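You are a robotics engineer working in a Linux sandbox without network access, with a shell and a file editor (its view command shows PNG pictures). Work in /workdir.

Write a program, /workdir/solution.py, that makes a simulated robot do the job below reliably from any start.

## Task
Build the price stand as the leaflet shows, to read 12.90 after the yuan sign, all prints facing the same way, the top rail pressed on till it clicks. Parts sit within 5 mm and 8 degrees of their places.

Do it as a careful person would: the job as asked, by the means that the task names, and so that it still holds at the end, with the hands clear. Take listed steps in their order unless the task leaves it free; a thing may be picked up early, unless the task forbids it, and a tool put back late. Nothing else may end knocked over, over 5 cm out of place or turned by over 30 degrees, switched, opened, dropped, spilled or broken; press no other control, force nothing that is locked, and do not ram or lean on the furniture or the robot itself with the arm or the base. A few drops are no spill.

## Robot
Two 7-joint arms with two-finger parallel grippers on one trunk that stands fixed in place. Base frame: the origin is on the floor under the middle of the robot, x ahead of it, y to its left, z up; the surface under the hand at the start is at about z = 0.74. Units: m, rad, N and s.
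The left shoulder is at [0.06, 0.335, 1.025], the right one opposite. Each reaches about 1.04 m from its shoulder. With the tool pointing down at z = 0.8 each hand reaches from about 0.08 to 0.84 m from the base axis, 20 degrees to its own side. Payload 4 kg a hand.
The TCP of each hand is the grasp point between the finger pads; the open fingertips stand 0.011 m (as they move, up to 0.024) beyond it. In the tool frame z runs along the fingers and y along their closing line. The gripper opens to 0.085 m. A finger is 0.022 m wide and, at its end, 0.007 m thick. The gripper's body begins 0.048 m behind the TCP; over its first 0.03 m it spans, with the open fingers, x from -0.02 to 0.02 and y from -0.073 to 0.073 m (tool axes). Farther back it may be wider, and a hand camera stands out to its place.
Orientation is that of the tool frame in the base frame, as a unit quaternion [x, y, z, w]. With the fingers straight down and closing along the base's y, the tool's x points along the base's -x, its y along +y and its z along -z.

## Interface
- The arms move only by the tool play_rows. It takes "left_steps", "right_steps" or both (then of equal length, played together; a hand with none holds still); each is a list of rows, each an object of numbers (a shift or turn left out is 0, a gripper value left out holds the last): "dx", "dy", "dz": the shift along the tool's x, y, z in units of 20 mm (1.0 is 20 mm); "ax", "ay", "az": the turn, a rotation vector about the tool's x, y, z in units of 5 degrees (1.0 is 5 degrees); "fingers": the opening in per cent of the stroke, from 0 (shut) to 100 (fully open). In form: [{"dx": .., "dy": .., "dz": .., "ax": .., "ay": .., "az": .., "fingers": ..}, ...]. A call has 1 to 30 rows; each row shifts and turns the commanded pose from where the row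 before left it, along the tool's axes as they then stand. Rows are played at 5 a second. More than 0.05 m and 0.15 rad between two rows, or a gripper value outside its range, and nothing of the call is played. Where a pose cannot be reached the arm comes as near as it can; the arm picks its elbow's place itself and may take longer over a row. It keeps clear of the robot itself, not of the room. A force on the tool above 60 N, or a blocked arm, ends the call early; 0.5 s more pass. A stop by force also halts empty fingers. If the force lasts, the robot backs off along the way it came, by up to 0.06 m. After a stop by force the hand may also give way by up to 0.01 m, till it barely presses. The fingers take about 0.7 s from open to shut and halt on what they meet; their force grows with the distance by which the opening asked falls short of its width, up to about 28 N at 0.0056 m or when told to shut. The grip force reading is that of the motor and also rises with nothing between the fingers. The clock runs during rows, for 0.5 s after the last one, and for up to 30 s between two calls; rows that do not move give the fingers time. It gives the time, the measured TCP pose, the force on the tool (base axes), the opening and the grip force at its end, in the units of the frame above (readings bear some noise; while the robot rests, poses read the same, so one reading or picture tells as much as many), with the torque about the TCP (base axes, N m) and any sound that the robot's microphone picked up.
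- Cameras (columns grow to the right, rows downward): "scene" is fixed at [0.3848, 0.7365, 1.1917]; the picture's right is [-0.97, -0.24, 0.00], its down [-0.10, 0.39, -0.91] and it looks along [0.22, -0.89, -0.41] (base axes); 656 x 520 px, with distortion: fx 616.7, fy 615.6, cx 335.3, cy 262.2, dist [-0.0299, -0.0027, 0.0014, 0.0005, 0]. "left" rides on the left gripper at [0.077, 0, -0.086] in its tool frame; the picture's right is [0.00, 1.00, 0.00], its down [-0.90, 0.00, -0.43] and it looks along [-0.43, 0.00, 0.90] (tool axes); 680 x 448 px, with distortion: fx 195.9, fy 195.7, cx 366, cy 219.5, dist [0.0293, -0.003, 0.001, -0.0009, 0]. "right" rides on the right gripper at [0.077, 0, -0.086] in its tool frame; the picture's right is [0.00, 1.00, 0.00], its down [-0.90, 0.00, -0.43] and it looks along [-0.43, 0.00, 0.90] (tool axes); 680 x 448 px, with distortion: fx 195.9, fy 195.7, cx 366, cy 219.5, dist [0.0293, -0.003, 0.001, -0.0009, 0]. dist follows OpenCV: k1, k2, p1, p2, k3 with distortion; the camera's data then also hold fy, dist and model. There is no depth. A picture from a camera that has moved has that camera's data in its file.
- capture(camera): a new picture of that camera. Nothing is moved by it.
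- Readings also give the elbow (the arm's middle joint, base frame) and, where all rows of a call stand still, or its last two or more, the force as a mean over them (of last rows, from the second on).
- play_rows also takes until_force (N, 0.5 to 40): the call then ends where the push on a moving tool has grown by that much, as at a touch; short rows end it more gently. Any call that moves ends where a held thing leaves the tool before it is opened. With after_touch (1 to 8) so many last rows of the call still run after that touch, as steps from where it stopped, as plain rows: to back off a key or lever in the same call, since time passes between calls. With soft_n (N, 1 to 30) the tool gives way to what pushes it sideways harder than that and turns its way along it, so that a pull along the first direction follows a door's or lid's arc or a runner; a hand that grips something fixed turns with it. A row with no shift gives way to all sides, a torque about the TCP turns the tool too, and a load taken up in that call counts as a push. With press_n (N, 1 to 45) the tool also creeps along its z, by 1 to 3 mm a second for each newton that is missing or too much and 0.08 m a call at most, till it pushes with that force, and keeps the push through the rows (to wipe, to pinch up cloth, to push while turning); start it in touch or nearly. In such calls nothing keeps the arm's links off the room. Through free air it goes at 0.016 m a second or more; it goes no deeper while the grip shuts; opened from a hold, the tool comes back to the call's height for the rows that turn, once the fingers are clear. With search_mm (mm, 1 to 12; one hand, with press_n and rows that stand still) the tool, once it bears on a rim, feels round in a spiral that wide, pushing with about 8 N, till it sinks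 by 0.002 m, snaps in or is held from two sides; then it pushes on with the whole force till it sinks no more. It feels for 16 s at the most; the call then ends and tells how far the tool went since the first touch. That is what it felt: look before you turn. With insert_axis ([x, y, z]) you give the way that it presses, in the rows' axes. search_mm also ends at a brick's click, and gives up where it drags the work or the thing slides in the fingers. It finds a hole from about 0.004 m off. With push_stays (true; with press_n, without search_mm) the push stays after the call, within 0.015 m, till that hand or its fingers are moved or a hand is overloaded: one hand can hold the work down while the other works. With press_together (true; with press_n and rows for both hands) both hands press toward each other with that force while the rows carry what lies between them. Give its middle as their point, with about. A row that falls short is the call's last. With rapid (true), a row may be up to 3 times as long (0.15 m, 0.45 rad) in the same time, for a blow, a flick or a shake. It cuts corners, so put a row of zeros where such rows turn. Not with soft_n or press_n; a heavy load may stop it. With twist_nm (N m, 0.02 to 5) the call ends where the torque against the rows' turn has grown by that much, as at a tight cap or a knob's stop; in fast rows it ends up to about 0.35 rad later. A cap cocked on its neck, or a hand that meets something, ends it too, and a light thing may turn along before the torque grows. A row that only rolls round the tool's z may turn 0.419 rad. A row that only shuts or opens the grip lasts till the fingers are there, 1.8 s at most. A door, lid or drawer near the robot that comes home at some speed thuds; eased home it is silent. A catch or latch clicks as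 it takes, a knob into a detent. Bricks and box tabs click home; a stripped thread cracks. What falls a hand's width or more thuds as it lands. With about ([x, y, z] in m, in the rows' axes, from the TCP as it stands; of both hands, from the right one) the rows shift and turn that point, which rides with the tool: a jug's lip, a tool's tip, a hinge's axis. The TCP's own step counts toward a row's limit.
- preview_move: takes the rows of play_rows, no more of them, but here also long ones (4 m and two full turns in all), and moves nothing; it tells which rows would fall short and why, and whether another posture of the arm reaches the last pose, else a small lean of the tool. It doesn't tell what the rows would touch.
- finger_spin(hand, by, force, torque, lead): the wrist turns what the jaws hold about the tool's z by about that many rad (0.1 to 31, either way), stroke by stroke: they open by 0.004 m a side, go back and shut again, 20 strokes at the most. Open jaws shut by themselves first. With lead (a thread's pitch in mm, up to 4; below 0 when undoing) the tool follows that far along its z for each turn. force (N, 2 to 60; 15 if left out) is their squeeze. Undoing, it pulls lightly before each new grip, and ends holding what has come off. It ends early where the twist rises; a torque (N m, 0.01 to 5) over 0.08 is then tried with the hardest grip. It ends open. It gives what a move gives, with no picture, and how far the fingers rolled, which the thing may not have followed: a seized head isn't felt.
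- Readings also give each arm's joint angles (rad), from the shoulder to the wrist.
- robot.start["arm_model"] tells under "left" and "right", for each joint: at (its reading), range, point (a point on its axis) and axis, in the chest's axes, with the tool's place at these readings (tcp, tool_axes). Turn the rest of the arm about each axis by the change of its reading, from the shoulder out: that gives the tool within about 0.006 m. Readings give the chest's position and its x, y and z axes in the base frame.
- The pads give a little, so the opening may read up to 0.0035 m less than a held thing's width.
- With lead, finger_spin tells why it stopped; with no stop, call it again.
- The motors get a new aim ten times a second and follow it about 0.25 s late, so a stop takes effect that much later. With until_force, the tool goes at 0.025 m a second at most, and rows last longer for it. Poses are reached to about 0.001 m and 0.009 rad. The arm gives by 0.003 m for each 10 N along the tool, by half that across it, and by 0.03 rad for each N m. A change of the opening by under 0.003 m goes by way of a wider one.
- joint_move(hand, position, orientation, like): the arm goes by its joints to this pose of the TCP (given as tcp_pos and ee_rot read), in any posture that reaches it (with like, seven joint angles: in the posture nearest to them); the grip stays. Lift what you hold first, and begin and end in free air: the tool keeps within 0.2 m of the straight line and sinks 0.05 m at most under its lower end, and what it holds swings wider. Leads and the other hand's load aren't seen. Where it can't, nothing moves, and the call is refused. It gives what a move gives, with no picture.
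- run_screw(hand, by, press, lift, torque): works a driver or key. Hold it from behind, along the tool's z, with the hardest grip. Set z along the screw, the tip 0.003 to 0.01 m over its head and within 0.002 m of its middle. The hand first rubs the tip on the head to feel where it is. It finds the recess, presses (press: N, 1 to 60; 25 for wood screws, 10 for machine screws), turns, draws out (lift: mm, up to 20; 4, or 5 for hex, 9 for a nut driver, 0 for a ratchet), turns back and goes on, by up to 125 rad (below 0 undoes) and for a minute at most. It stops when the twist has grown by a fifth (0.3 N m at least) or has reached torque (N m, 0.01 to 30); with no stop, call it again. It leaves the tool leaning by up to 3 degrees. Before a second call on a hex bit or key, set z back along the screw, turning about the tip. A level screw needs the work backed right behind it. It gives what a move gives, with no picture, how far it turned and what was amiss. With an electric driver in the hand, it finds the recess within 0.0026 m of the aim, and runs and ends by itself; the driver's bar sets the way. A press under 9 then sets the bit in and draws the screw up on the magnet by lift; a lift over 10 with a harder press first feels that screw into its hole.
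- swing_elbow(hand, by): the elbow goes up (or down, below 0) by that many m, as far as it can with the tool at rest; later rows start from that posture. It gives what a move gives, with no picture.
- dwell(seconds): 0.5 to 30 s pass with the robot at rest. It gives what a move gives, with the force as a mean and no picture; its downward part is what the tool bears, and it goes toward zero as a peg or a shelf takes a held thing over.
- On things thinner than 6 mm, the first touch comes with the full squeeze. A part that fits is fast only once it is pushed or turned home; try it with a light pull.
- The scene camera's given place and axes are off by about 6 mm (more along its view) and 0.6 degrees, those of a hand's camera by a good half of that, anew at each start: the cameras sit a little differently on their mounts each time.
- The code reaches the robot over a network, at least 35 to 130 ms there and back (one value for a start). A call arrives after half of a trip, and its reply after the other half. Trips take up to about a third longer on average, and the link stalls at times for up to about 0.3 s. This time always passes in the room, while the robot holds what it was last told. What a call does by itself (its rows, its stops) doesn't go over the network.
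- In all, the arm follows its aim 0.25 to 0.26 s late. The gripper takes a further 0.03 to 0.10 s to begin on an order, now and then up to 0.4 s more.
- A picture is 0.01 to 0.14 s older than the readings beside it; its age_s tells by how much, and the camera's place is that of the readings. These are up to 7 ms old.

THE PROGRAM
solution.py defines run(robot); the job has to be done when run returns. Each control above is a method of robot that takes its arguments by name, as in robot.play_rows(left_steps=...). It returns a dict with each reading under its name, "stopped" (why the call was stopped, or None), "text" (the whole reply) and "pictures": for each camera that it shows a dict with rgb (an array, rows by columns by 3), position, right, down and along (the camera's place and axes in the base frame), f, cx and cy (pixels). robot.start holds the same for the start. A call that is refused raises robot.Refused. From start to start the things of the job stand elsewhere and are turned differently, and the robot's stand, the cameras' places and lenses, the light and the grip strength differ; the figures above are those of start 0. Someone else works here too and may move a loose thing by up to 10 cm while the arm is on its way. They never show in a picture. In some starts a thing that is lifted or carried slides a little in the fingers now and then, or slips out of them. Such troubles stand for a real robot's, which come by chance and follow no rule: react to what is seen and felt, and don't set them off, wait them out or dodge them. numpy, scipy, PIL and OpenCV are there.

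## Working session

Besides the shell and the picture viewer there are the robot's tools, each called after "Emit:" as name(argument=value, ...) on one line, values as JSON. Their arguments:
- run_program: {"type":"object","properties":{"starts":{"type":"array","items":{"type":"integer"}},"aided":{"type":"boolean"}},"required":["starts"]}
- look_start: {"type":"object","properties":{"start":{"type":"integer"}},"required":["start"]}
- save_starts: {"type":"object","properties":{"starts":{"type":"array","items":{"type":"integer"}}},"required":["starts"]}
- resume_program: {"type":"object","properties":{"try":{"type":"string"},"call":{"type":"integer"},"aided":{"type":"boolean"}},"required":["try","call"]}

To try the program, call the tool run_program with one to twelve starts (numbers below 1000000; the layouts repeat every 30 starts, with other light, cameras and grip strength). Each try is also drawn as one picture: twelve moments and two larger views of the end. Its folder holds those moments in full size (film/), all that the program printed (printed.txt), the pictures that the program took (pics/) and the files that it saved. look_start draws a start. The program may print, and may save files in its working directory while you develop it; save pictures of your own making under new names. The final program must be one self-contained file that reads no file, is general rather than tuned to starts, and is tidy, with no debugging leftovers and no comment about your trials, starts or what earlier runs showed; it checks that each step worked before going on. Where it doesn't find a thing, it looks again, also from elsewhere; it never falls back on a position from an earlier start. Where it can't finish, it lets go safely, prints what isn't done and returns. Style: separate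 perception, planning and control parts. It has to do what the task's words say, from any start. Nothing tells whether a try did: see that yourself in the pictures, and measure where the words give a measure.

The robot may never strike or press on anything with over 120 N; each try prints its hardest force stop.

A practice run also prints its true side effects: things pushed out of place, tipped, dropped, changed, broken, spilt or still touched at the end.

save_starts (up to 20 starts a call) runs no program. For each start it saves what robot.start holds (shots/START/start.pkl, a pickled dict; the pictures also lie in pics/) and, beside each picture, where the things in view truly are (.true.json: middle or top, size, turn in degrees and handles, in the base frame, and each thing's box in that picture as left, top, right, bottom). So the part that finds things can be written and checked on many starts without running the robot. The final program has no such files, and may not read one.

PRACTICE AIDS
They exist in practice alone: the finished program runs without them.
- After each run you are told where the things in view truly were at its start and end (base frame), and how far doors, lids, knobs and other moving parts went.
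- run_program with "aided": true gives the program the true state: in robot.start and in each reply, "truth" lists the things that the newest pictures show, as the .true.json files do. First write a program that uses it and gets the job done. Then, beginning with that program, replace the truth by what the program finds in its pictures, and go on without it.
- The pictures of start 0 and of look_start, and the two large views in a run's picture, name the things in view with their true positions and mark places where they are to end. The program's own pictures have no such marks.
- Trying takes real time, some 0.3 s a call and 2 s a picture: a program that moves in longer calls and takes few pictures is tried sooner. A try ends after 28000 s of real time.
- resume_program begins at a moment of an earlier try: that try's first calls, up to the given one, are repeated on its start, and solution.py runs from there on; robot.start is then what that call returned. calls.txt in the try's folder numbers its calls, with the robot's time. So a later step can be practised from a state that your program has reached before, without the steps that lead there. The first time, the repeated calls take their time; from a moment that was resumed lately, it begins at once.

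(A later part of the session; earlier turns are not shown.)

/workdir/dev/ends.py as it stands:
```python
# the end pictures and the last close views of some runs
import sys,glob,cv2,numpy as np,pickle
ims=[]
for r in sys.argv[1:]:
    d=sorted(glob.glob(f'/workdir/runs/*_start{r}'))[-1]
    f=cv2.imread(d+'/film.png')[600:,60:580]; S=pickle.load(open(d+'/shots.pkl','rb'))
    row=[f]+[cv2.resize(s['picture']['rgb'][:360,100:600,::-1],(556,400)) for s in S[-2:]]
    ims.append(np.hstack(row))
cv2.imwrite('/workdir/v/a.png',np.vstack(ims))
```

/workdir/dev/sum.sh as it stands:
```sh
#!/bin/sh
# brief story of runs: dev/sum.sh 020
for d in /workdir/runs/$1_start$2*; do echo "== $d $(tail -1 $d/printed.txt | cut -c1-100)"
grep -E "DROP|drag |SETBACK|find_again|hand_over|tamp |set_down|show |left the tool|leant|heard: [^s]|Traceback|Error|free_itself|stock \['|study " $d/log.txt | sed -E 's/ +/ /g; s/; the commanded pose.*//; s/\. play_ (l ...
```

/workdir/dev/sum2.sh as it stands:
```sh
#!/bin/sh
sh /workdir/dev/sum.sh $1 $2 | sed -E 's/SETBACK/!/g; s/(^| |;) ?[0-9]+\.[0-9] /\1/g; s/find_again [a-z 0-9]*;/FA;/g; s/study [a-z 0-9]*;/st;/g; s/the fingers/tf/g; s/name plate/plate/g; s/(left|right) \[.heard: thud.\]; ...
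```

Emit:
run_program(starts=[466,440,441,442,443,444,445,446,447,448])

```text
start 466: the program ran to its end; ended at 502 s after 311 calls; force stops 0; side effects: none; picture: runs/029_start466/film.png
truly, at the start (base frame, m): price stand foot middle [0.588, 0.022, 0.766], turned -4.0 degrees; square pole middle [0.555, 0.17, 0.788], turned -90.0 degrees; figure cassette middle [0.74, 0.26, 0.796], turned -90.0 degrees; yuan sign tile middle [0.55, -0.26, 0.777], turned -90.0 degrees; figure one tile middle [0.7, -0.14, 0.777], turned -90.0 degrees; figure two tile middle [0.625, -0.2, 0.777], turned -90.0 degrees; figure nine tile middle [0.55, -0.14, 0.777], turned -90.0 degrees; figure nought tile middle [0.625, -0.14, 0.777], turned -90.0 degrees; sale star middle [0.701, -0.245, 0.784], turned -90.0 degrees; name plate middle [0.555, 0.29, 0.764], turned -90.0 degrees; top rail middle [0.645, 0.26, 0.758], turned -90.0 degrees; figure five tile middle [0.55, -0.2, 0.777], turned -90.0 degrees; figure seven tile middle [0.625, -0.26, 0.777], turned -90.0 degrees; cup price ticket middle [0.645, 0.46, 0.767], turned -180.0 degrees; shelf divider middle [0.665, 0.505, 0.791], turned 0.0 degrees
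truly, at the end (base frame, m): price stand foot middle [0.451, 0.012, 0.766], turned -4.0 degrees; square pole middle [0.452, 0.024, 0.8], turned 176.0 degrees; figure cassette middle [0.452, 0.024, 0.864], turned -4.0 degrees; yuan sign tile middle [0.372, 0.03, 0.882], turned -4.0 degrees; figure one tile middle [0.413, 0.027, 0.882], turned -4.0 degrees; sale star middle [0.452, 0.024, 0.956], turned -4.0 degrees; name plate middle [0.448, -0.03, 0.776], turned -4.0 degrees; top rail middle [0.452, 0.024, 0.918], turned 176.0 degrees; figure five tile middle [0.55, -0.2, 0.777], turned -90.0 degrees; figure seven tile middle [0.625, -0.26, 0.777], turned -90.0 degrees; cup price ticket middle [0.645, 0.46, 0.767], turned -180.0 degrees; shelf divider middle [0.665, 0.505, 0.791], turned 0.0 degrees; green paper cup middle [0.555, 0.627, 0.765], turned -105.0 degrees; shelf divider middle [0.665, 0.55, 0.791], turned 0.0 degrees
The price stand is built.

start 440: the program ran to its end; ended at 979 s after 591 calls; force stops 0; side effects: none; picture: runs/029_start440/film.png
truly, at the start (base frame, m): price stand foot middle [0.497, 0.021, 0.766], turned 146.0 degrees; square pole middle [0.555, 0.17, 0.788], turned -90.0 degrees; figure cassette middle [0.74, 0.26, 0.796], turned -90.0 degrees; yuan sign tile middle [0.55, -0.26, 0.777], turned -90.0 degrees; figure one tile middle [0.7, -0.14, 0.777], turned -90.0 degrees; figure two tile middle [0.625, -0.2, 0.777], turned -90.0 degrees; figure nine tile middle [0.55, -0.14, 0.777], turned -90.0 degrees; figure nought tile middle [0.625, -0.14, 0.777], turned -90.0 degrees; sale star middle [0.701, -0.245, 0.784], turned -90.0 degrees; name plate middle [0.555, 0.29, 0.764], turned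 -90.0 degrees; top rail middle [0.379, 0.284, 0.752], turned -59.0 degrees; figure five tile middle [0.55, -0.2, 0.777], turned -90.0 degrees; figure seven tile middle [0.625, -0.26, 0.777], turned -90.0 degrees; cup price ticket middle [0.645, 0.46, 0.767], turned -180.0 degrees; shelf divider middle [0.665, 0.505, 0.791], turned 0.0 degrees; shelf divider middle [0.665, 0.55, 0.791], turned 0.0 degrees
truly, at the end (base frame, m): price stand foot middle [0.462, 0.027, 0.766], turned 145.0 degrees; square pole middle [0.455, 0.017, 0.8], turned 145.0 degrees; figure cassette middle [0.455, 0.017, 0.864], turned 144.0 degrees; yuan sign tile middle [0.52, -0.029, 0.882], turned 144.0 degrees; figure one tile middle [0.488, -0.006, 0.882], turned 144.0 degrees; figure two tile middle [0.456, 0.018, 0.882], turned 144.0 degrees; figure nine tile middle [0.423, 0.041, 0.882], turned 144.0 degrees; figure nought tile middle [0.39, 0.065, 0.882], turned 145.0 degrees; sale star middle [0.456, 0.017, 0.956], turned 143.0 degrees; name plate middle [0.487, 0.062, 0.776], turned 145.0 degrees; top rail middle [0.455, 0.017, 0.918], turned -36.0 degrees; figure five tile middle [0.55, -0.2, 0.777], turned -90.0 degrees; figure seven tile middle [0.625, -0.26, 0.777], turned -90.0 degrees; cup price ticket middle [0.645, 0.46, 0.767], turned -180.0 degrees; shelf divider middle [0.665, 0.505, 0.791], turned 0.0 degrees; green paper cup middle [0.555, 0.627, 0.765], turned -105.0 degrees
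The price stand is built.

start 441: the program ran to its end; ended at 482 s after 329 calls; force stops 0; side effects: none; picture: runs/029_start441/film.png
truly, at the start (base frame, m): price stand foot middle [0.689, -0.03, 0.766], turned -105.0 degrees; square pole middle [0.555, 0.12, 0.788], turned -90.0 degrees; figure cassette middle [0.74, 0.21, 0.796], turned -90.0 degrees; yuan sign tile middle [0.55, -0.31, 0.777], turned -90.0 degrees; figure one tile middle [0.7, -0.19, 0.777], turned -90.0 degrees; figure two tile middle [0.625, -0.25, 0.777], turned -90.0 degrees; figure nine tile middle [0.55, -0.19, 0.777], turned -90.0 degrees; figure nought tile middle [0.625, -0.19, 0.777], turned -90.0 degrees; sale star middle [0.701, -0.295, 0.784], turned -90.0 degrees; name plate middle [0.555, 0.24, 0.764], turned -90.0 degrees; top rail middle [0.643, 0.256, 0.758], turned -91.0 degrees; figure five tile middle [0.55, -0.25, 0.777], turned -90.0 degrees; figure seven tile middle [0.625, -0.31, 0.777], turned -90.0 degrees; cup price ticket middle [0.645, 0.41, 0.767], turned -180.0 degrees; shelf divider middle [0.665, 0.455, 0.791], turned 0.0 degrees; shelf divider middle [0.665, 0.5, 0.791], turned 0.0 degrees
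truly, at the end (base frame, m): price stand foot middle [0.441, -0.028, 0.766], turned -105.0 degrees; square pole middle [0.453, -0.031, 0.8], turned -15.0 degrees; figure cassette middle [0.453, -0.031, 0.864], turned -105.0 degrees; yuan sign tile middle [0.474, 0.046, 0.882], turned -105.0 degrees; figure one tile middle [0.463, 0.008, 0.882], turned -105.0 degrees; figure two tile middle [0.453, -0.031, 0.882], turned -106.0 degrees; figure nine tile middle [0.442, -0.07, 0.882], turned -105.0 degrees; figure nought tile middle [0.432, -0.108, 0.882], turned -106.0 degrees; sale star middle [0.454, -0.031, 0.956], turned -105.0 degrees; name plate middle [0.4, -0.017, 0.776], turned -105.0 degrees; top rail middle [0.453, -0.031, 0.918], turned 75.0 degrees; figure five tile middle [0.55, -0.25, 0.777], turned -90.0 degrees; figure seven tile middle [0.625, -0.31, 0.777], turned -90.0 degrees; cup price ticket middle [0.645, 0.41, 0.767], turned -180.0 degrees; green paper cup middle [0.555, 0.577, 0.765], turned -105.0 degrees; shelf divider middle [0.665, 0.455, 0.791], turned 0.0 degrees
The price stand is built.

start 442: the program ran to its end; ended at 678 s after 386 calls; force stops 0; side effects: none; picture: runs/029_start442/film.png
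truly, at the start (base frame, m): price stand foot middle [0.467, 0.006, 0.766], turned -18.0 degrees; square pole middle [0.555, 0.17, 0.788], turned -90.0 degrees; figure cassette middle [0.74, 0.26, 0.796], turned -90.0 degrees; yuan sign tile middle [0.55, -0.26, 0.777], turned -90.0 degrees; figure one tile middle [0.7, -0.14, 0.777], turned -90.0 degrees; figure two tile middle [0.625, -0.2, 0.777], turned -90.0 degrees; figure nine tile middle [0.55, -0.14, 0.777], turned -90.0 degrees; figure nought tile middle [0.625, -0.14, 0.777], turned -90.0 degrees; sale star middle [0.701, -0.245, 0.784], turned -90.0 degrees; name plate middle [0.555, 0.29, 0.764], turned -90.0 degrees; top rail middle [0.627, 0.119, 0.757], turned 96.0 degrees; figure five tile middle [0.55, -0.2, 0.777], turned -90.0 degrees; figure seven tile middle [0.625, -0.26, 0.777], turned -90.0 degrees; cup price ticket middle [0.645, 0.46, 0.767], turned -180.0 degrees; shelf divider middle [0.665, 0.505, 0.791], turned 0.0 degrees
truly, at the end (base frame, m): price stand foot middle [0.467, 0.006, 0.766], turned -18.0 degrees; square pole middle [0.471, 0.018, 0.8], turned 163.0 degrees; figure cassette middle [0.471, 0.018, 0.864], turned -17.0 degrees; yuan sign tile middle [0.394, 0.042, 0.882], turned -17.0 degrees; figure one tile middle [0.432, 0.03, 0.882], turned -17.0 degrees; figure two tile middle [0.47, 0.018, 0.882], turned -17.0 degrees; figure nine tile middle [0.508, 0.006, 0.882], turned -17.0 degrees; figure nought tile middle [0.547, -0.006, 0.882], turned -17.0 degrees; sale star middle [0.471, 0.018, 0.956], turned -16.0 degrees; name plate middle [0.454, -0.034, 0.776], turned -18.0 degrees; top rail middle [0.471, 0.018, 0.918], turned 163.0 degrees; figure five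 tile middle [0.55, -0.2, 0.777], turned -90.0 degrees; figure seven tile middle [0.625, -0.26, 0.777], turned -90.0 degrees; cup price ticket middle [0.645, 0.46, 0.767], turned -180.0 degrees; shelf divider middle [0.665, 0.505, 0.791], turned 0.0 degrees; green paper cup middle [0.555, 0.627, 0.765], turned -105.0 degrees
The price stand is built.

start 443: the program ran to its end; ended at 693 s after 461 calls; force stops 0; side effects: none; picture: runs/029_start443/film.png
truly, at the start (base frame, m): price stand foot middle [0.56, 0.006, 0.766], turned 18.0 degrees; square pole middle [0.605, 0.17, 0.788], turned -90.0 degrees; figure cassette middle [0.79, 0.26, 0.796], turned -90.0 degrees; yuan sign tile middle [0.6, -0.26, 0.777], turned -90.0 degrees; figure one tile middle [0.75, -0.14, 0.777], turned -90.0 degrees; figure two tile middle [0.675, -0.2, 0.777], turned -90.0 degrees; figure nine tile middle [0.6, -0.14, 0.777], turned -90.0 degrees; figure nought tile middle [0.675, -0.14, 0.777], turned -90.0 degrees; sale star middle [0.751, -0.245, 0.784], turned -90.0 degrees; name plate middle [0.605, 0.29, 0.764], turned -90.0 degrees; top rail middle [0.443, 0.231, 0.752], turned -62.0 degrees; figure five tile middle [0.6, -0.2, 0.777], turned -90.0 degrees; figure seven tile middle [0.675, -0.26, 0.777], turned -90.0 degrees; cup price ticket middle [0.695, 0.46, 0.767], turned -180.0 degrees
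truly, at the end (base frame, m): price stand foot middle [0.484, 0.012, 0.766], turned 16.0 degrees; figure cassette middle [0.481, 0.024, 0.864], turned 16.0 degrees; yuan sign tile middle [0.404, 0.001, 0.882], turned 16.0 degrees; figure one tile middle [0.443, 0.013, 0.882], turned 16.0 degrees; figure two tile middle [0.48, 0.023, 0.882], turned 16.0 degrees; figure nine tile middle [0.519, 0.034, 0.882], turned 16.0 degrees; figure nought tile middle [0.558, 0.046, 0.882], turned 16.0 degrees; sale star middle [0.481, 0.021, 0.956], turned 16.0 degrees; name plate middle [0.496, -0.029, 0.776], turned 17.0 degrees; top rail middle [0.481, 0.024, 0.918], turned 16.0 degrees; figure five tile middle [0.6, -0.2, 0.777], turned -90.0 degrees; figure seven tile middle [0.675, -0.26, 0.777], turned -90.0 degrees; cup price ticket middle [0.695, 0.46, 0.767], turned -180.0 degrees; green paper cup middle [0.605, 0.627, 0.765], turned -105.0 degrees; shelf divider middle [0.715, 0.505, 0.791], turned 0.0 degrees
The price stand is built.

start 444: the program ran to its end; ended at 946 s after 476 calls; force stops 0; side effects: none; picture: runs/029_start444/film.png
truly, at the start (base frame, m): price stand foot middle [0.582, -0.004, 0.766], turned -175.0 degrees; square pole middle [0.555, 0.17, 0.788], turned -90.0 degrees; figure cassette middle [0.74, 0.26, 0.796], turned -90.0 degrees; yuan sign tile middle [0.55, -0.26, 0.777], turned -90.0 degrees; figure one tile middle [0.7, -0.14, 0.777], turned -90.0 degrees; figure two tile middle [0.625, -0.2, 0.777], turned -90.0 degrees; figure nine tile middle [0.55, -0.14, 0.777], turned -90.0 degrees; figure nought tile middle [0.625, -0.14, 0.777], turned -90.0 degrees; sale star middle [0.701, -0.245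, 0.784], turned -90.0 degrees; name plate middle [0.555, 0.29, 0.764], turned -90.0 degrees; top rail middle [0.648, 0.257, 0.758], turned -95.0 degrees; figure five tile middle [0.55, -0.2, 0.777], turned -90.0 degrees; figure seven tile middle [0.625, -0.26, 0.777], turned -90.0 degrees; cup price ticket middle [0.645, 0.46, 0.767], turned -180.0 degrees; shelf divider middle [0.665, 0.505, 0.791], turned 0.0 degrees; shelf divider middle [0.665, 0.55, 0.791], turned 0.0 degrees
truly, at the end (base frame, m): price stand foot middle [0.452, 0.025, 0.766], turned -176.0 degrees; figure cassette middle [0.74, 0.26, 0.796], turned -90.0 degrees; yuan sign tile middle [0.55, -0.26, 0.777], turned -90.0 degrees; figure one tile middle [0.7, -0.14, 0.777], turned -90.0 degrees; figure two tile middle [0.625, -0.2, 0.777], turned -90.0 degrees; figure nine tile middle [0.55, -0.14, 0.777], turned -90.0 degrees; figure nought tile middle [0.625, -0.14, 0.777], turned -90.0 degrees; sale star middle [0.701, -0.245, 0.784], turned -90.0 degrees; name plate middle [0.449, 0.068, 0.776], turned -176.0 degrees; top rail middle [0.648, 0.257, 0.758], turned -95.0 degrees; figure five tile middle [0.55, -0.2, 0.777], turned -90.0 degrees; figure seven tile middle [0.625, -0.26, 0.777], turned -90.0 degrees; cup price ticket middle [0.645, 0.46, 0.767], turned -180.0 degrees; shelf divider middle [0.665, 0.505, 0.791], turned 0.0 degrees; green paper cup middle [0.555, 0.627, 0.765], turned -105.0 degrees; shelf divider middle [0.665, 0.55, 0.791], turned 0.0 degrees
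Stopped (pole: the pole isn't to be seen). Not done: pole, cassette, tile yuan, tile 1, tile 2, tile 9, tile 0, top rail, star.

start 445: the program ran to its end; ended at 557 s after 377 calls; force stops 0; side effects: none; picture: runs/029_start445/film.png
truly, at the start (base frame, m): price stand foot middle [0.502, -0.008, 0.766], turned 147.0 degrees; square pole middle [0.555, 0.17, 0.788], turned -90.0 degrees; figure cassette middle [0.74, 0.26, 0.796], turned -90.0 degrees; yuan sign tile middle [0.55, -0.26, 0.777], turned -90.0 degrees; figure one tile middle [0.7, -0.14, 0.777], turned -90.0 degrees; figure two tile middle [0.625, -0.2, 0.777], turned -90.0 degrees; figure nine tile middle [0.55, -0.14, 0.777], turned -90.0 degrees; figure nought tile middle [0.625, -0.14, 0.777], turned -90.0 degrees; sale star middle [0.701, -0.245, 0.784], turned -90.0 degrees; name plate middle [0.555, 0.29, 0.764], turned -90.0 degrees; top rail middle [0.634, 0.286, 0.758], turned 77.0 degrees; figure five tile middle [0.55, -0.2, 0.777], turned -90.0 degrees; figure seven tile middle [0.625, -0.26, 0.777], turned -90.0 degrees; cup price ticket middle [0.645, 0.46, 0.767], turned -180.0 degrees; shelf divider middle [0.665, 0.505, 0.791], turned 0.0 degrees; shelf divider middle [0.665, 0.55, 0.791], turned 0.0 degrees
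truly, at the end (base frame, m): price stand foot middle [0.458, 0.026, 0.766], turned 147.0 degrees; square pole middle [0.451, 0.016, 0.8], turned -124.0 degrees; figure cassette middle [0.451, 0.016, 0.864], turned 146.0 degrees; yuan sign tile middle [0.517, -0.029, 0.882], turned 146.0 degrees; figure one tile middle [0.484, -0.006, 0.882], turned 146.0 degrees; figure two tile middle [0.452, 0.016, 0.882], turned 146.0 degrees; figure nine tile middle [0.419, 0.038, 0.882], turned 146.0 degrees; figure nought tile middle [0.385, 0.061, 0.882], turned 146.0 degrees; sale star middle [0.45, 0.014, 0.956], turned 145.0 degrees; name plate middle [0.481, 0.062, 0.776], turned 146.0 degrees; top rail middle [0.451, 0.016, 0.918], turned -34.0 degrees; figure five tile middle [0.55, -0.2, 0.777], turned -90.0 degrees; figure seven tile middle [0.625, -0.26, 0.777], turned -90.0 degrees; cup price ticket middle [0.645, 0.46, 0.767], turned -180.0 degrees; shelf divider middle [0.665, 0.505, 0.791], turned 0.0 degrees; green paper cup middle [0.555, 0.627, 0.765], turned -105.0 degrees
The price stand is built.

start 446: the program ran to its end; ended at 603 s after 406 calls; force stops 0; side effects: none; picture: runs/029_start446/film.png
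truly, at the start (base frame, m): price stand foot middle [0.684, 0.002, 0.766], turned 155.0 degrees; square pole middle [0.555, 0.17, 0.788], turned -90.0 degrees; figure cassette middle [0.74, 0.26, 0.796], turned -90.0 degrees; yuan sign tile middle [0.55, -0.26, 0.777], turned -90.0 degrees; figure one tile middle [0.7, -0.14, 0.777], turned -90.0 degrees; figure two tile middle [0.625, -0.2, 0.777], turned -90.0 degrees; figure nine tile middle [0.55, -0.14, 0.777], turned -90.0 degrees; figure nought tile middle [0.625, -0.14, 0.777], turned -90.0 degrees; sale star middle [0.701, -0.245, 0.784], turned -90.0 degrees; name plate middle [0.555, 0.29, 0.764], turned -90.0 degrees; top rail middle [0.443, 0.187, 0.752], turned 80.0 degrees; figure five tile middle [0.55, -0.2, 0.777], turned -90.0 degrees; figure seven tile middle [0.625, -0.26, 0.777], turned -90.0 degrees
truly, at the end (base frame, m): price stand foot middle [0.458, 0.03, 0.766], turned 154.0 degrees; square pole middle [0.453, 0.019, 0.8], turned 153.0 degrees; figure cassette middle [0.453, 0.019, 0.864], turned 153.0 degrees; yuan sign tile middle [0.524, -0.017, 0.882], turned 153.0 degrees; figure one tile middle [0.488, 0.001, 0.882], turned 153.0 degrees; figure two tile middle [0.453, 0.019, 0.882], turned 153.0 degrees; figure nine tile middle [0.418, 0.038, 0.882], turned 153.0 degrees; figure nought tile middle [0.382, 0.056, 0.882], turned 153.0 degrees; sale star middle [0.453, 0.019, 0.956], turned 153.0 degrees; name plate middle [0.477, 0.068, 0.776], turned 154.0 degrees; top rail middle [0.453, 0.019, 0.918], turned -27.0 degrees; figure five tile middle [0.55, -0.2, 0.777], turned -90.0 degrees; figure seven tile middle [0.625, -0.26, 0.777], turned -90.0 degrees; cup price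 ticket middle [0.645, 0.46, 0.767], turned -180.0 degrees; shelf divider middle [0.665, 0.505, 0.791], turned 0.0 degrees; shelf divider middle [0.665, 0.55, 0.791], turned 0.0 degrees
The price stand is built.

start 447: the program ran to its end; ended at 612 s after 391 calls; force stops 0; side effects: none; picture: runs/029_start447/film.png
truly, at the start (base frame, m): price stand foot middle [0.669, -0.012, 0.766], turned 0.0 degrees; square pole middle [0.605, 0.12, 0.788], turned -90.0 degrees; figure cassette middle [0.79, 0.21, 0.796], turned -90.0 degrees; yuan sign tile middle [0.6, -0.31, 0.777], turned -90.0 degrees; figure one tile middle [0.75, -0.19, 0.777], turned -90.0 degrees; figure two tile middle [0.675, -0.25, 0.777], turned -90.0 degrees; figure nine tile middle [0.6, -0.19, 0.777], turned -90.0 degrees; figure nought tile middle [0.675, -0.19, 0.777], turned -90.0 degrees; sale star middle [0.751, -0.295, 0.784], turned -90.0 degrees; name plate middle [0.605, 0.24, 0.764], turned -90.0 degrees; top rail middle [0.735, 0.243, 0.758], turned 95.0 degrees; figure five tile middle [0.6, -0.25, 0.777], turned -90.0 degrees; figure seven tile middle [0.675, -0.31, 0.777], turned -90.0 degrees; cup price ticket middle [0.695, 0.41, 0.767], turned -180.0 degrees; shelf divider middle [0.715, 0.455, 0.791], turned 0.0 degrees; shelf divider middle [0.715, 0.5, 0.791], turned 0.0 degrees
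truly, at the end (base frame, m): price stand foot middle [0.477, -0.037, 0.766], turned 1.0 degrees; square pole middle [0.477, -0.025, 0.8], turned 1.0 degrees; figure cassette middle [0.477, -0.025, 0.864], turned 1.0 degrees; yuan sign tile middle [0.397, -0.028, 0.882], turned 2.0 degrees; figure one tile middle [0.437, -0.026, 0.882], turned 1.0 degrees; figure two tile middle [0.477, -0.026, 0.882], turned 1.0 degrees; figure nine tile middle [0.517, -0.025, 0.882], turned 1.0 degrees; figure nought tile middle [0.557, -0.023, 0.882], turned 1.0 degrees; sale star middle [0.478, -0.025, 0.956], turned 3.0 degrees; name plate middle [0.478, -0.08, 0.776], turned 1.0 degrees; top rail middle [0.477, -0.025, 0.918], turned 1.0 degrees; figure five tile middle [0.6, -0.25, 0.777], turned -90.0 degrees; figure seven tile middle [0.675, -0.31, 0.777], turned -90.0 degrees; green paper cup middle [0.605, 0.577, 0.765], turned -105.0 degrees; cup price ticket middle [0.695, 0.41, 0.767], turned -180.0 degrees; shelf divider middle [0.715, 0.455, 0.791], turned 0.0 degrees
The price stand is built.

start 448: the program ran to its end; ended at 527 s after 348 calls; force stops 0; side effects: none; picture: runs/029_start448/film.png
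truly, at the start (base frame, m): price stand foot middle [0.568, 0.017, 0.766], turned 27.0 degrees; square pole middle [0.555, 0.17, 0.788], turned -90.0 degrees; figure cassette middle [0.74, 0.26, 0.796], turned -90.0 degrees; yuan sign tile middle [0.55, -0.26, 0.777], turned -90.0 degrees; figure one tile middle [0.7, -0.14, 0.777], turned -90.0 degrees; figure two tile middle [0.625, -0.2, 0.777], turned -90.0 degrees; figure nine tile middle [0.55, -0.14, 0.777], turned -90.0 degrees; figure nought tile middle [0.625, -0.14, 0.777], turned -90.0 degrees; sale star middle [0.701, -0.245, 0.784], turned -90.0 degrees; name plate middle [0.555, 0.29, 0.764], turned -90.0 degrees; top rail middle [0.38, 0.233, 0.752], turned -107.0 degrees; figure five tile middle [0.55, -0.2, 0.777], turned -90.0 degrees; figure seven tile middle [0.625, -0.26, 0.777], turned -90.0 degrees; cup price ticket middle [0.645, 0.46, 0.767], turned -180.0 degrees; shelf divider middle [0.665, 0.505, 0.791], turned 0.0 degrees; shelf divider middle [0.665, 0.55, 0.791], turned 0.0 degrees
truly, at the end (base frame, m): price stand foot middle [0.461, 0.011, 0.766], turned 28.0 degrees; square pole middle [0.456, 0.021, 0.8], turned -152.0 degrees; figure cassette middle [0.456, 0.021, 0.864], turned 28.0 degrees; yuan sign tile middle [0.386, -0.017, 0.882], turned 28.0 degrees; figure one tile middle [0.421, 0.003, 0.882], turned 28.0 degrees; figure two tile middle [0.455, 0.021, 0.882], turned 28.0 degrees; figure nine tile middle [0.491, 0.04, 0.882], turned 28.0 degrees; figure nought tile middle [0.527, 0.059, 0.882], turned 28.0 degrees; sale star middle [0.456, 0.022, 0.956], turned 29.0 degrees; name plate middle [0.481, -0.027, 0.776], turned 28.0 degrees; top rail middle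 [0.456, 0.021, 0.918], turned -152.0 degrees; figure five tile middle [0.55, -0.2, 0.777], turned -90.0 degrees; figure seven tile middle [0.625, -0.26, 0.777], turned -90.0 degrees; cup price ticket middle [0.645, 0.46, 0.767], turned -180.0 degrees; shelf divider middle [0.665, 0.505, 0.791], turned 0.0 degrees; shelf divider middle [0.665, 0.55, 0.791], turned 0.0 degrees
The price stand is built.
```

```bash
cd /workdir && sh dev/sum2.sh 029 "" 1100; python3 dev/ends.py 466 440 441 442 443 445 446 447 448
```

```text
== 029_start440 The price stand is built.
st;left  the held thing left the tool;!fell;FA;st;hand_over left;show left;left  the held thing left the tool;!fell;FA;st;right  the held thing left the tool;! the right arm was stopped: stopped in row 1 (right hand): the held thing left the tool;free_itself right;FA;st;! tf didn't close on the plate;FA;st;set_down left ;FA;st;hand_over left;left  the held thing left the tool;!fell;FA;st;hand_over left;show left;
== 029_start441 The price stand is built.
st;
== 029_start442 The price stand is built.
! the cassette didn't go in;! the cassette didn't go in;!fell;FA;left  the held thing left the tool;st;hand_over right;
== 029_start443 The price stand is built.
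! the foot isn't where it was;FA;st;st;left  the held thing left the tool;!fell;FA;st;hand_over left;
== 029_start444 Stopped (pole: the pole isn't to be seen). Not done: pole, cassette, tile yuan, tile 1, tile 2, tile
st;! the pole has shifted in tf;tamp pole;! tf met something on the way to the pole;FA;st;! the pole isn't to be seen;FA;st;st;st;! the pole isn't to be seen;FA;st;st;st;! the pole isn't to be seen;FA;st;st;st;! the pole isn't to be seen;FA;st;st;! the pole isn't to be seen;! pole: the pole isn't to be seen;
== 029_start445 The price stand is built.
st;
== 029_start446 The price stand is built.
set_down left ;st;FA;right  the held thing left the tool;st;
== 029_start447 The price stand is built.
st;FA;left  the held thing left the tool;st;
== 029_start448 The price stand is built.
st;
== 029_start466 The price stand is built.
st;
```

View /workdir/runs/029_start444/film.png

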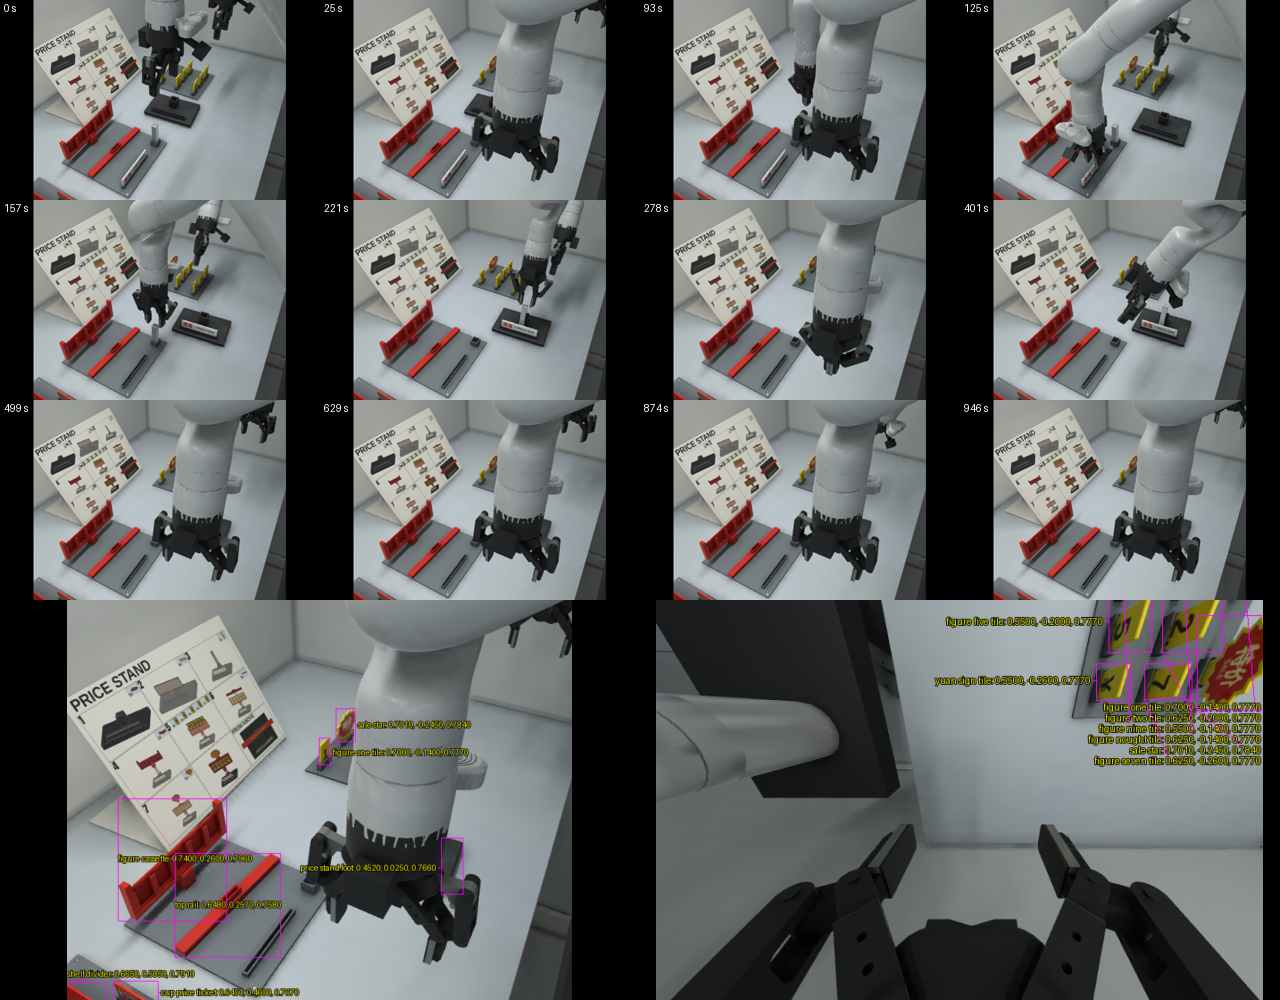

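```bash
cd /workdir && grep -n "pole" runs/029_start444/log.txt | cut -c1-230 | head -70
```

```text
18:  41.5  way round pole [6, 7, 8, 9] (553.2 171.7 746.0|-0.8 0.1 -89.1) lead inf sup 0.61
32:  41.5      pole (554.0 171.6 746.1|-0.1 -0.0 -88.9) 0.71 
69: 149.9  do_step  pole
70: 149.9    take_hold  pole
73: 156.8      confirm pole [21] sup 0.55 moved (-0.6 0.1 -0.0|0.1 -0.0 0.1) 
74: 156.8      close_on left pole grasp(left w16 o36 (0.0 0.0 74.1|180.0 0.0 0.0))
81: 165.6      load pole [22, 23] sup 0.77 slid (11.3 -0.1 1.0|0.1 -7.3 0.3)  off seat (12.7 0.1 61.8|-0.0 -7.3 0.4)
82: 165.6      SETBACK the pole has shifted in the fingers
89: 188.6      load pole [24, 25] sup 0.73 slid (-2.5 0.2 0.1|-0.3 1.5 0.2)  off seat (-2.7 0.6 59.8|-0.2 1.5 -0.0)
92: 195.8      load pole [26, 27] sup 0.57 slid (4.0 0.0 -0.7|-0.1 -2.7 0.1)  off seat (4.1 0.6 38.8|-0.1 -2.5 0.1)
95: 200.5      load pole [28, 29] sup 0.57 slid (3.4 0.1 -0.2|-0.2 -2.5 0.2)  off seat (3.1 -0.4 38.7|-0.5 -2.3 0.3)
98: 202.4      load pole [30, 31] sup 0.55 slid (5.5 -0.0 -0.5|-0.0 -3.5 0.0)  off seat (5.2 -0.2 39.4|0.2 -3.6 -0.2)
103: 215.1      load pole [32, 33] sup 0.59 slid (9.0 0.0 8.7|-0.3 2.5 0.0)  off seat (-0.8 -0.6 6.4|-0.6 2.9 -0.1)
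104: 221.2      check_seat pole [34, 35] sup 0.49 off seat (-0.8 -1.1 8.6|-1.5 2.7 -0.2) high 
105: 221.2    tamp  pole
111: 238.5      check_seat pole [36, 37] sup 0.43 off seat (0.8 -0.0 -6.4|0.2 0.8 -0.1) out 
112: 238.5    take_hold  pole
115: 245.7      confirm pole [38] sup 0.43 moved (0.7 -0.3 -0.0|0.0 -0.0 -0.1) 
116: 245.7      close_on right pole grasp(right w16 o36 (0.0 0.0 74.1|180.0 0.0 180.0))
119: 249.4        SETBACK the fingers met something on the way to the pole
120: 250.9    find_again  pole
126: 265.9      study  pole (455.8 20.2 755.8|-4.6 3.2 -178.1)
130: 276.2        way round pole [42, 43, 44] (455.3 15.3 751.9|-1.1 2.1 -176.1) lead inf sup 0.30
153: 346.9      SETBACK the pole isn't to be seen
154: 361.1    find_again  pole
158: 371.6      study  pole (533.2 172.6 743.0|7.7 9.4 -66.4)
163: 383.8      study  pole (534.1 148.6 745.3|-2.0 6.4 -154.1)
167: 391.6        way round pole [67, 68, 69] (533.5 155.9 742.5|-9.4 -1.2 -170.3) lead inf sup 0.24
181: 433.8      study  pole (449.5 22.2 751.2|-1.3 5.8 -83.1)
185: 454.9        way round pole [80, 81, 82] (448.8 25.3 751.2|-1.6 8.4 -84.8) lead inf sup 0.32
195: 482.8      SETBACK the pole isn't to be seen
196: 499.0    find_again  pole
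200: 509.8      study  pole (581.5 -115.6 744.1|-1.7 5.7 -41.9)
204: 525.2        way round pole [92, 93, 94] (511.2 -155.5 745.1|-1.6 0.8 -132.0) lead inf sup 0.20
205: 525.2      study  pole (679.9 305.0 820.8|4.0 -3.0 -34.5)
209: 534.9        way round pole [95, 96, 97] (757.2 239.1 777.4|0.0 -5.3 -0.2) lead inf sup 0.39
223: 583.6      study  pole (449.2 21.7 750.8|-1.6 5.6 -83.1)
227: 602.5        way round pole [108, 109, 110] (449.9 28.2 751.0|-0.8 10.0 -84.3) lead inf sup 0.31
237: 628.7      SETBACK the pole isn't to be seen
238: 647.5    find_again  pole
242: 659.5      study  pole (534.1 148.9 745.9|-8.4 0.8 152.8)
247: 674.7        way round pole [120, 121, 122] (533.0 154.9 745.0|-6.7 -5.7 156.5) lead inf sup 0.16
261: 720.2      study  pole (449.0 23.9 750.4|-1.4 7.4 -83.5)
265: 739.0        way round pole [133, 134, 135] (452.1 30.0 751.4|0.9 11.0 -84.7) lead inf sup 0.34
275: 765.7      study  pole (699.9 -250.1 736.2|2.9 -1.5 -84.7)
279: 798.0        way round pole [142, 143, 144] (626.9 -158.5 755.2|-6.4 0.4 12.6) lead inf sup 0.34
280: 798.0      SETBACK the pole isn't to be seen
281: 803.2    find_again  pole
285: 814.4      study  pole (618.7 -127.9 748.0|-1.3 1.8 137.2)
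290: 829.0        way round pole [148, 149, 150] (707.5 -117.0 796.2|-78.9 -6.3 161.0) lead inf sup 0.28
291: 829.0      study  pole (447.3 24.7 748.8|-3.9 8.2 -90.8)
295: 841.2        way round pole [151, 152, 153] (460.3 32.1 751.1|5.6 12.9 -91.8) lead inf sup 0.44
319: 926.1      SETBACK the pole isn't to be seen
320: 944.4    SETBACK pole: the pole isn't to be seen
```

```bash
cd /workdir && sed -n '/^def locate/,/^def read_tiles/p' src/3_perception.py; sed -n 1,132p src/3_perception.py; grep -n -i "pole" src/2_parts.py
```

```text
def locate(scene, views, name, guesses, area):
    """Where a part may be, however it lies, each pose with its support; the best first.
    Places that only share its colour are blotted out for the next round of the search."""
    kind, bodies = KINDS[name], scene.bodies()
    if name == "foot":
        guesses = guesses + search(kind, views, bodies, area, 4)
        return ranked_fits(scene, views, name, guesses, resting_slack(name, EYE))
    blots = [(*scene.fixtures[thing], kind.look) for thing in ("leaflet", "neighbours")]
    found = []
    for _ in range(3):
        rough = search(kind, views, bodies + blots, area, 4, fallen=True)
        fits = ranked_fits(scene, views, name, guesses + rough, LOOSE)
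        found += [(pose, share) for pose, share in fits if has_room(kind.body, pose, bodies)]
        if not rough or any(share > 0.55 for _, share in found):
            break
        guesses = []
        blots += [(BLOT, shift(*carry(pose, kind.body.middle)), kind.look) for pose in rough]
    return sorted(found, key=lambda pair: -pair[1])


def has_room(body, pose, others):
    """Whether a body at a pose is out of the table, and its middle out of other bodies."""
    middle = carry(pose, [body.middle])
    depth = -min(other.distance(carry(inv(place), middle))[0] for other, place, _ in others)
    return max(depth, sunk(body, pose)) < 3 * MM


def sunk(body, pose):
    """How much deeper a body would be in the table than an error of sight explains."""
    return max(0.0, TABLE - 3 * MM - carry(pose, body.corners)[..., 2].min())


def right_way_round(scene, views, name, pose, before=EYE, trust=0.0, upright=False):
    """Of a pose and its half turns, the one that the outline and the print speak for, and
    its lead over the next. With some trust, its left and right are still as they were before."""
    kind, rated = KINDS[name], []
    for flip in turned_over(kind.waist or kind.body.middle[2])[: 2 if upright or name == "foot" else 4]:
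        if not any(np.allclose(flip, seen @ twin) for _, _, seen in rated for twin in kind.twins):
            turned, share = best_fit(scene, views, name, [pose @ flip], resting_slack(name, pose))
            score = 10 * share + print_match(scene, views, kind, turned, name)
            score += trust * before[:3, 0] @ turned[:3, 0] / 2 - sunk(kind.body, turned) / (2 * MM)
            rated.append((score, turned, flip))
    rated.sort(key=lambda entry: -entry[0])
    return rated[0][1], rated[0][0] - rated[1][0] if len(rated) > 1 else np.inf


def unmoved(scene, views, name, pose):
    """If a part found at a pose just stands where it was gripped, that pose, turned as it
    was; else None."""
    rest, middle = scene.rests.get(name), KINDS[name].body.middle
    if rest is None or not scene.is_oriented(name):
        return None
    again, share = best_fit(scene, views, name, [rest], resting_slack(name, rest))
    near = norm(carry(again, middle) - carry(pose, middle)) < 8 * MM and gap(again, rest)[1] < 10
    return again if near and share > support(scene, views, name, pose) - 0.1 else None


def is_upright(pose):
    return pose[2, 2] > 0.99


def leanings(name, pose):
    """A pose, and for a card in a shallow slot, that pose leant forward and back."""
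    return [pose @ turn("x", lean) for lean in ((0, -6, 6) if name in CARDS else (0,))]


def resting_slack(name, pose):
    if name == "foot":
        return slack(10, 10, 0.5, 0.05, 0.05, 5)
    if name == "top rail" and is_upright(pose):
        return slack(10, 10, 2, 1, 1, 5)
    return STANDING if is_upright(pose) else slack(3, 3, 3, 3, 3, 3)


def read_tiles(scene, views):
# ======================================================================================
# Perception
#
# A part is first found roughly by its colour in several views. Its outline is then fitted
# to the edges in the pictures, and its print tells which way round it is.
# ======================================================================================

HUES = {"red": (0, 1), "yellow": (1, 2), "vivid": (0, 2)}  # the stronger and weaker channel
ALIKE = {"red": ("red", "vivid"), "yellow": ("yellow", "vivid"), "vivid": tuple(HUES)}
TABLE_AREA = (0.22, 0.95, -0.55, 0.45)
LOOSE_PARTS = {"foot": (X, Y), "top rail": (X,)}  # and the ways in which a slide shows least
BLOT = Body([box(-50, 50, -50, 50, -5, 5)], 50 * MM)
SURE = 0.35  # the support from which a fit is believed


def slack(x, y, z, round_x, round_y, round_z):
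    """How unsure a pose is along (mm) and round (degrees) its own axes."""
    return np.r_[np.array([x, y, z]) * MM, np.radians([round_x, round_y, round_z])]


STANDING = slack(10, 10, 0.5, 1, 0.3, 5)
SEATED = slack(1, 1, 3, 2, 1, 1)
LOOSE = slack(10, 10, 10, 10, 10, 10)
ERROR_SLACK = {"arm": slack(1.5, 1.5, 1, 0.01, 0.01, 0.1), "camera": slack(3, 3, 3, 0.4, 0.4, 0.4)}


def level(rgb, look):
    """A measure that grows evenly with the share of a pixel that has the look."""
    if look in HUES:
        return 0.45 * rgb[..., HUES[look][0]] - rgb[..., HUES[look][1]]
    return np.minimum(rgb[..., 0], rgb[..., 1] + 0.1) if look == "light" else -rgb.mean(-1)


def strength(rgb, look):
    """The same measure, freed from how well the spot is lit."""
    if look in HUES:
        strong, weak = (rgb[..., channel] for channel in HUES[look])
        return 3 * (strong - weak) / (strong + weak + 0.15)
    return 2 * np.log(abs(level(rgb, look)) + 0.3) * (1 if look == "light" else -1)


def sample(image, pixels):
    """The image's values at an array of pixel places with two leading axes."""
    return cv2.remap(image, pixels.astype(np.float32), None, cv2.INTER_LINEAR)


@dataclass
class Hand:
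    side: str
    chain: Chain
    angles: np.ndarray = None
    pose: np.ndarray = None
    opening: float = 0.0
    load: str = None
    grip: Grip = None
    setbacks: int = 0  # since it took hold of its load


class Scene:
    """What is known: where the parts and hands are, and what else stands on the table."""

    def __init__(self):
        self.poses = {}
        self.lost = {}  # the last poses of parts that have to be found again
        self.rests = {}  # the poses in which parts stood before they were gripped
        self.leads = {}  # how clearly it was seen which way round a part is
        self.seated = []
        self.fixtures = {}
        self.hands = {}
        self.errors = {(side, what): EYE for side in SIDE for what in ("arm", "camera")}

    @property
    def floor(self):
        """The height under which there may be things that aren't known."""
        return TABLE if len(self.poses) == len(KINDS) else TABLE + 0.1

    def body(self, name):
        return KINDS[name].body, self.poses[name]

    def middle(self, name):
        return carry(self.poses[name], KINDS[name].body.middle)

    def is_oriented(self, name):
        return self.leads.get(name, np.inf) > 0.4

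    def bodies(self, but=(), changed=None):
        """The body, pose and look of the parts and fixtures."""
        poses = self.poses | (changed or {})
        parts = [(KINDS[n].body, pose, KINDS[n].look) for n, pose in poses.items() if n not in but]
        fixed = [(*f, "light" if n == "leaflet" else None) for n, f in self.fixtures.items() if n not in but]
        return parts + fixed

    def seat(self, name):
        """Where a part is to end."""
        taker, place = SEATS[name]
        return (self.lost | self.poses)[taker] @ place

    def nearest_seat(self, name, pose):
        """A part's seat, turned as near to a pose as the part's shape allows."""
        seats = [self.seat(name) @ twin for twin in KINDS[name].twins]
        return min(seats, key=lambda seat: gap(seat, pose)[1])

    def seating(self, name):
        """Whether a part is "home" in its seat, stands "high" in it, or is "out" of it."""
        pose = self.aligned(name, self.poses[name])
        error = carry(inv(self.seat(name)), pose[:3, 3])
        if norm(error[:2]) > 4 * MM or gap(self.seat(name), pose)[1] > 8 or error[2] < -5 * MM:
            return "out"
        tilt = abs(pose[2, 0] - self.seat(name)[2, 0]) * KINDS[name].body.high[0]
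        if error[2] < 3.5 * MM and error[2] + tilt < 4.5 * MM:
            return "home"
        return "high" if error[2] < KINDS[name].depth * 2 / 3 else "out"

    def aligned(self, name, pose):
        """The same place of a part, in the axes that are most like those of its seat."""
        return pose @ inv(self.nearest_seat(name, pose)) @ self.seat(name)

    def move(self, name, pose):
        """Sets a part's pose; what is seated on it goes along."""
        before = self.lost.pop(name) if name in self.lost else self.poses[name]
        if name in self.seated and name in SEATS:
            pose, before = self.aligned(name, pose), self.aligned(name, before)
        self.poses[name] = pose
        for other in self.seated:
            if other in SEATS and SEATS[other][0] == name and other in self.poses:
                self.move(other, pose @ inv(before) @ self.poses[other])

    def forget(self, name):
        """Notes that a part is no longer where it was."""
        if name in self.poses:
            self.lost[name] = self.poses.pop(name)

209:POLE = Kind(
282:KINDS = {"foot": FOOT, "name plate": PLATE, "pole": POLE, "cassette": CASSETTE}
288:    "pole": ("foot", shift(0, 12 * MM, 18 * MM)),
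289:    "cassette": ("pole", shift(z=56.5 * MM)),
303:    "pole": Body([box(-12, 12, -12, 12, 0, 26)]),
```

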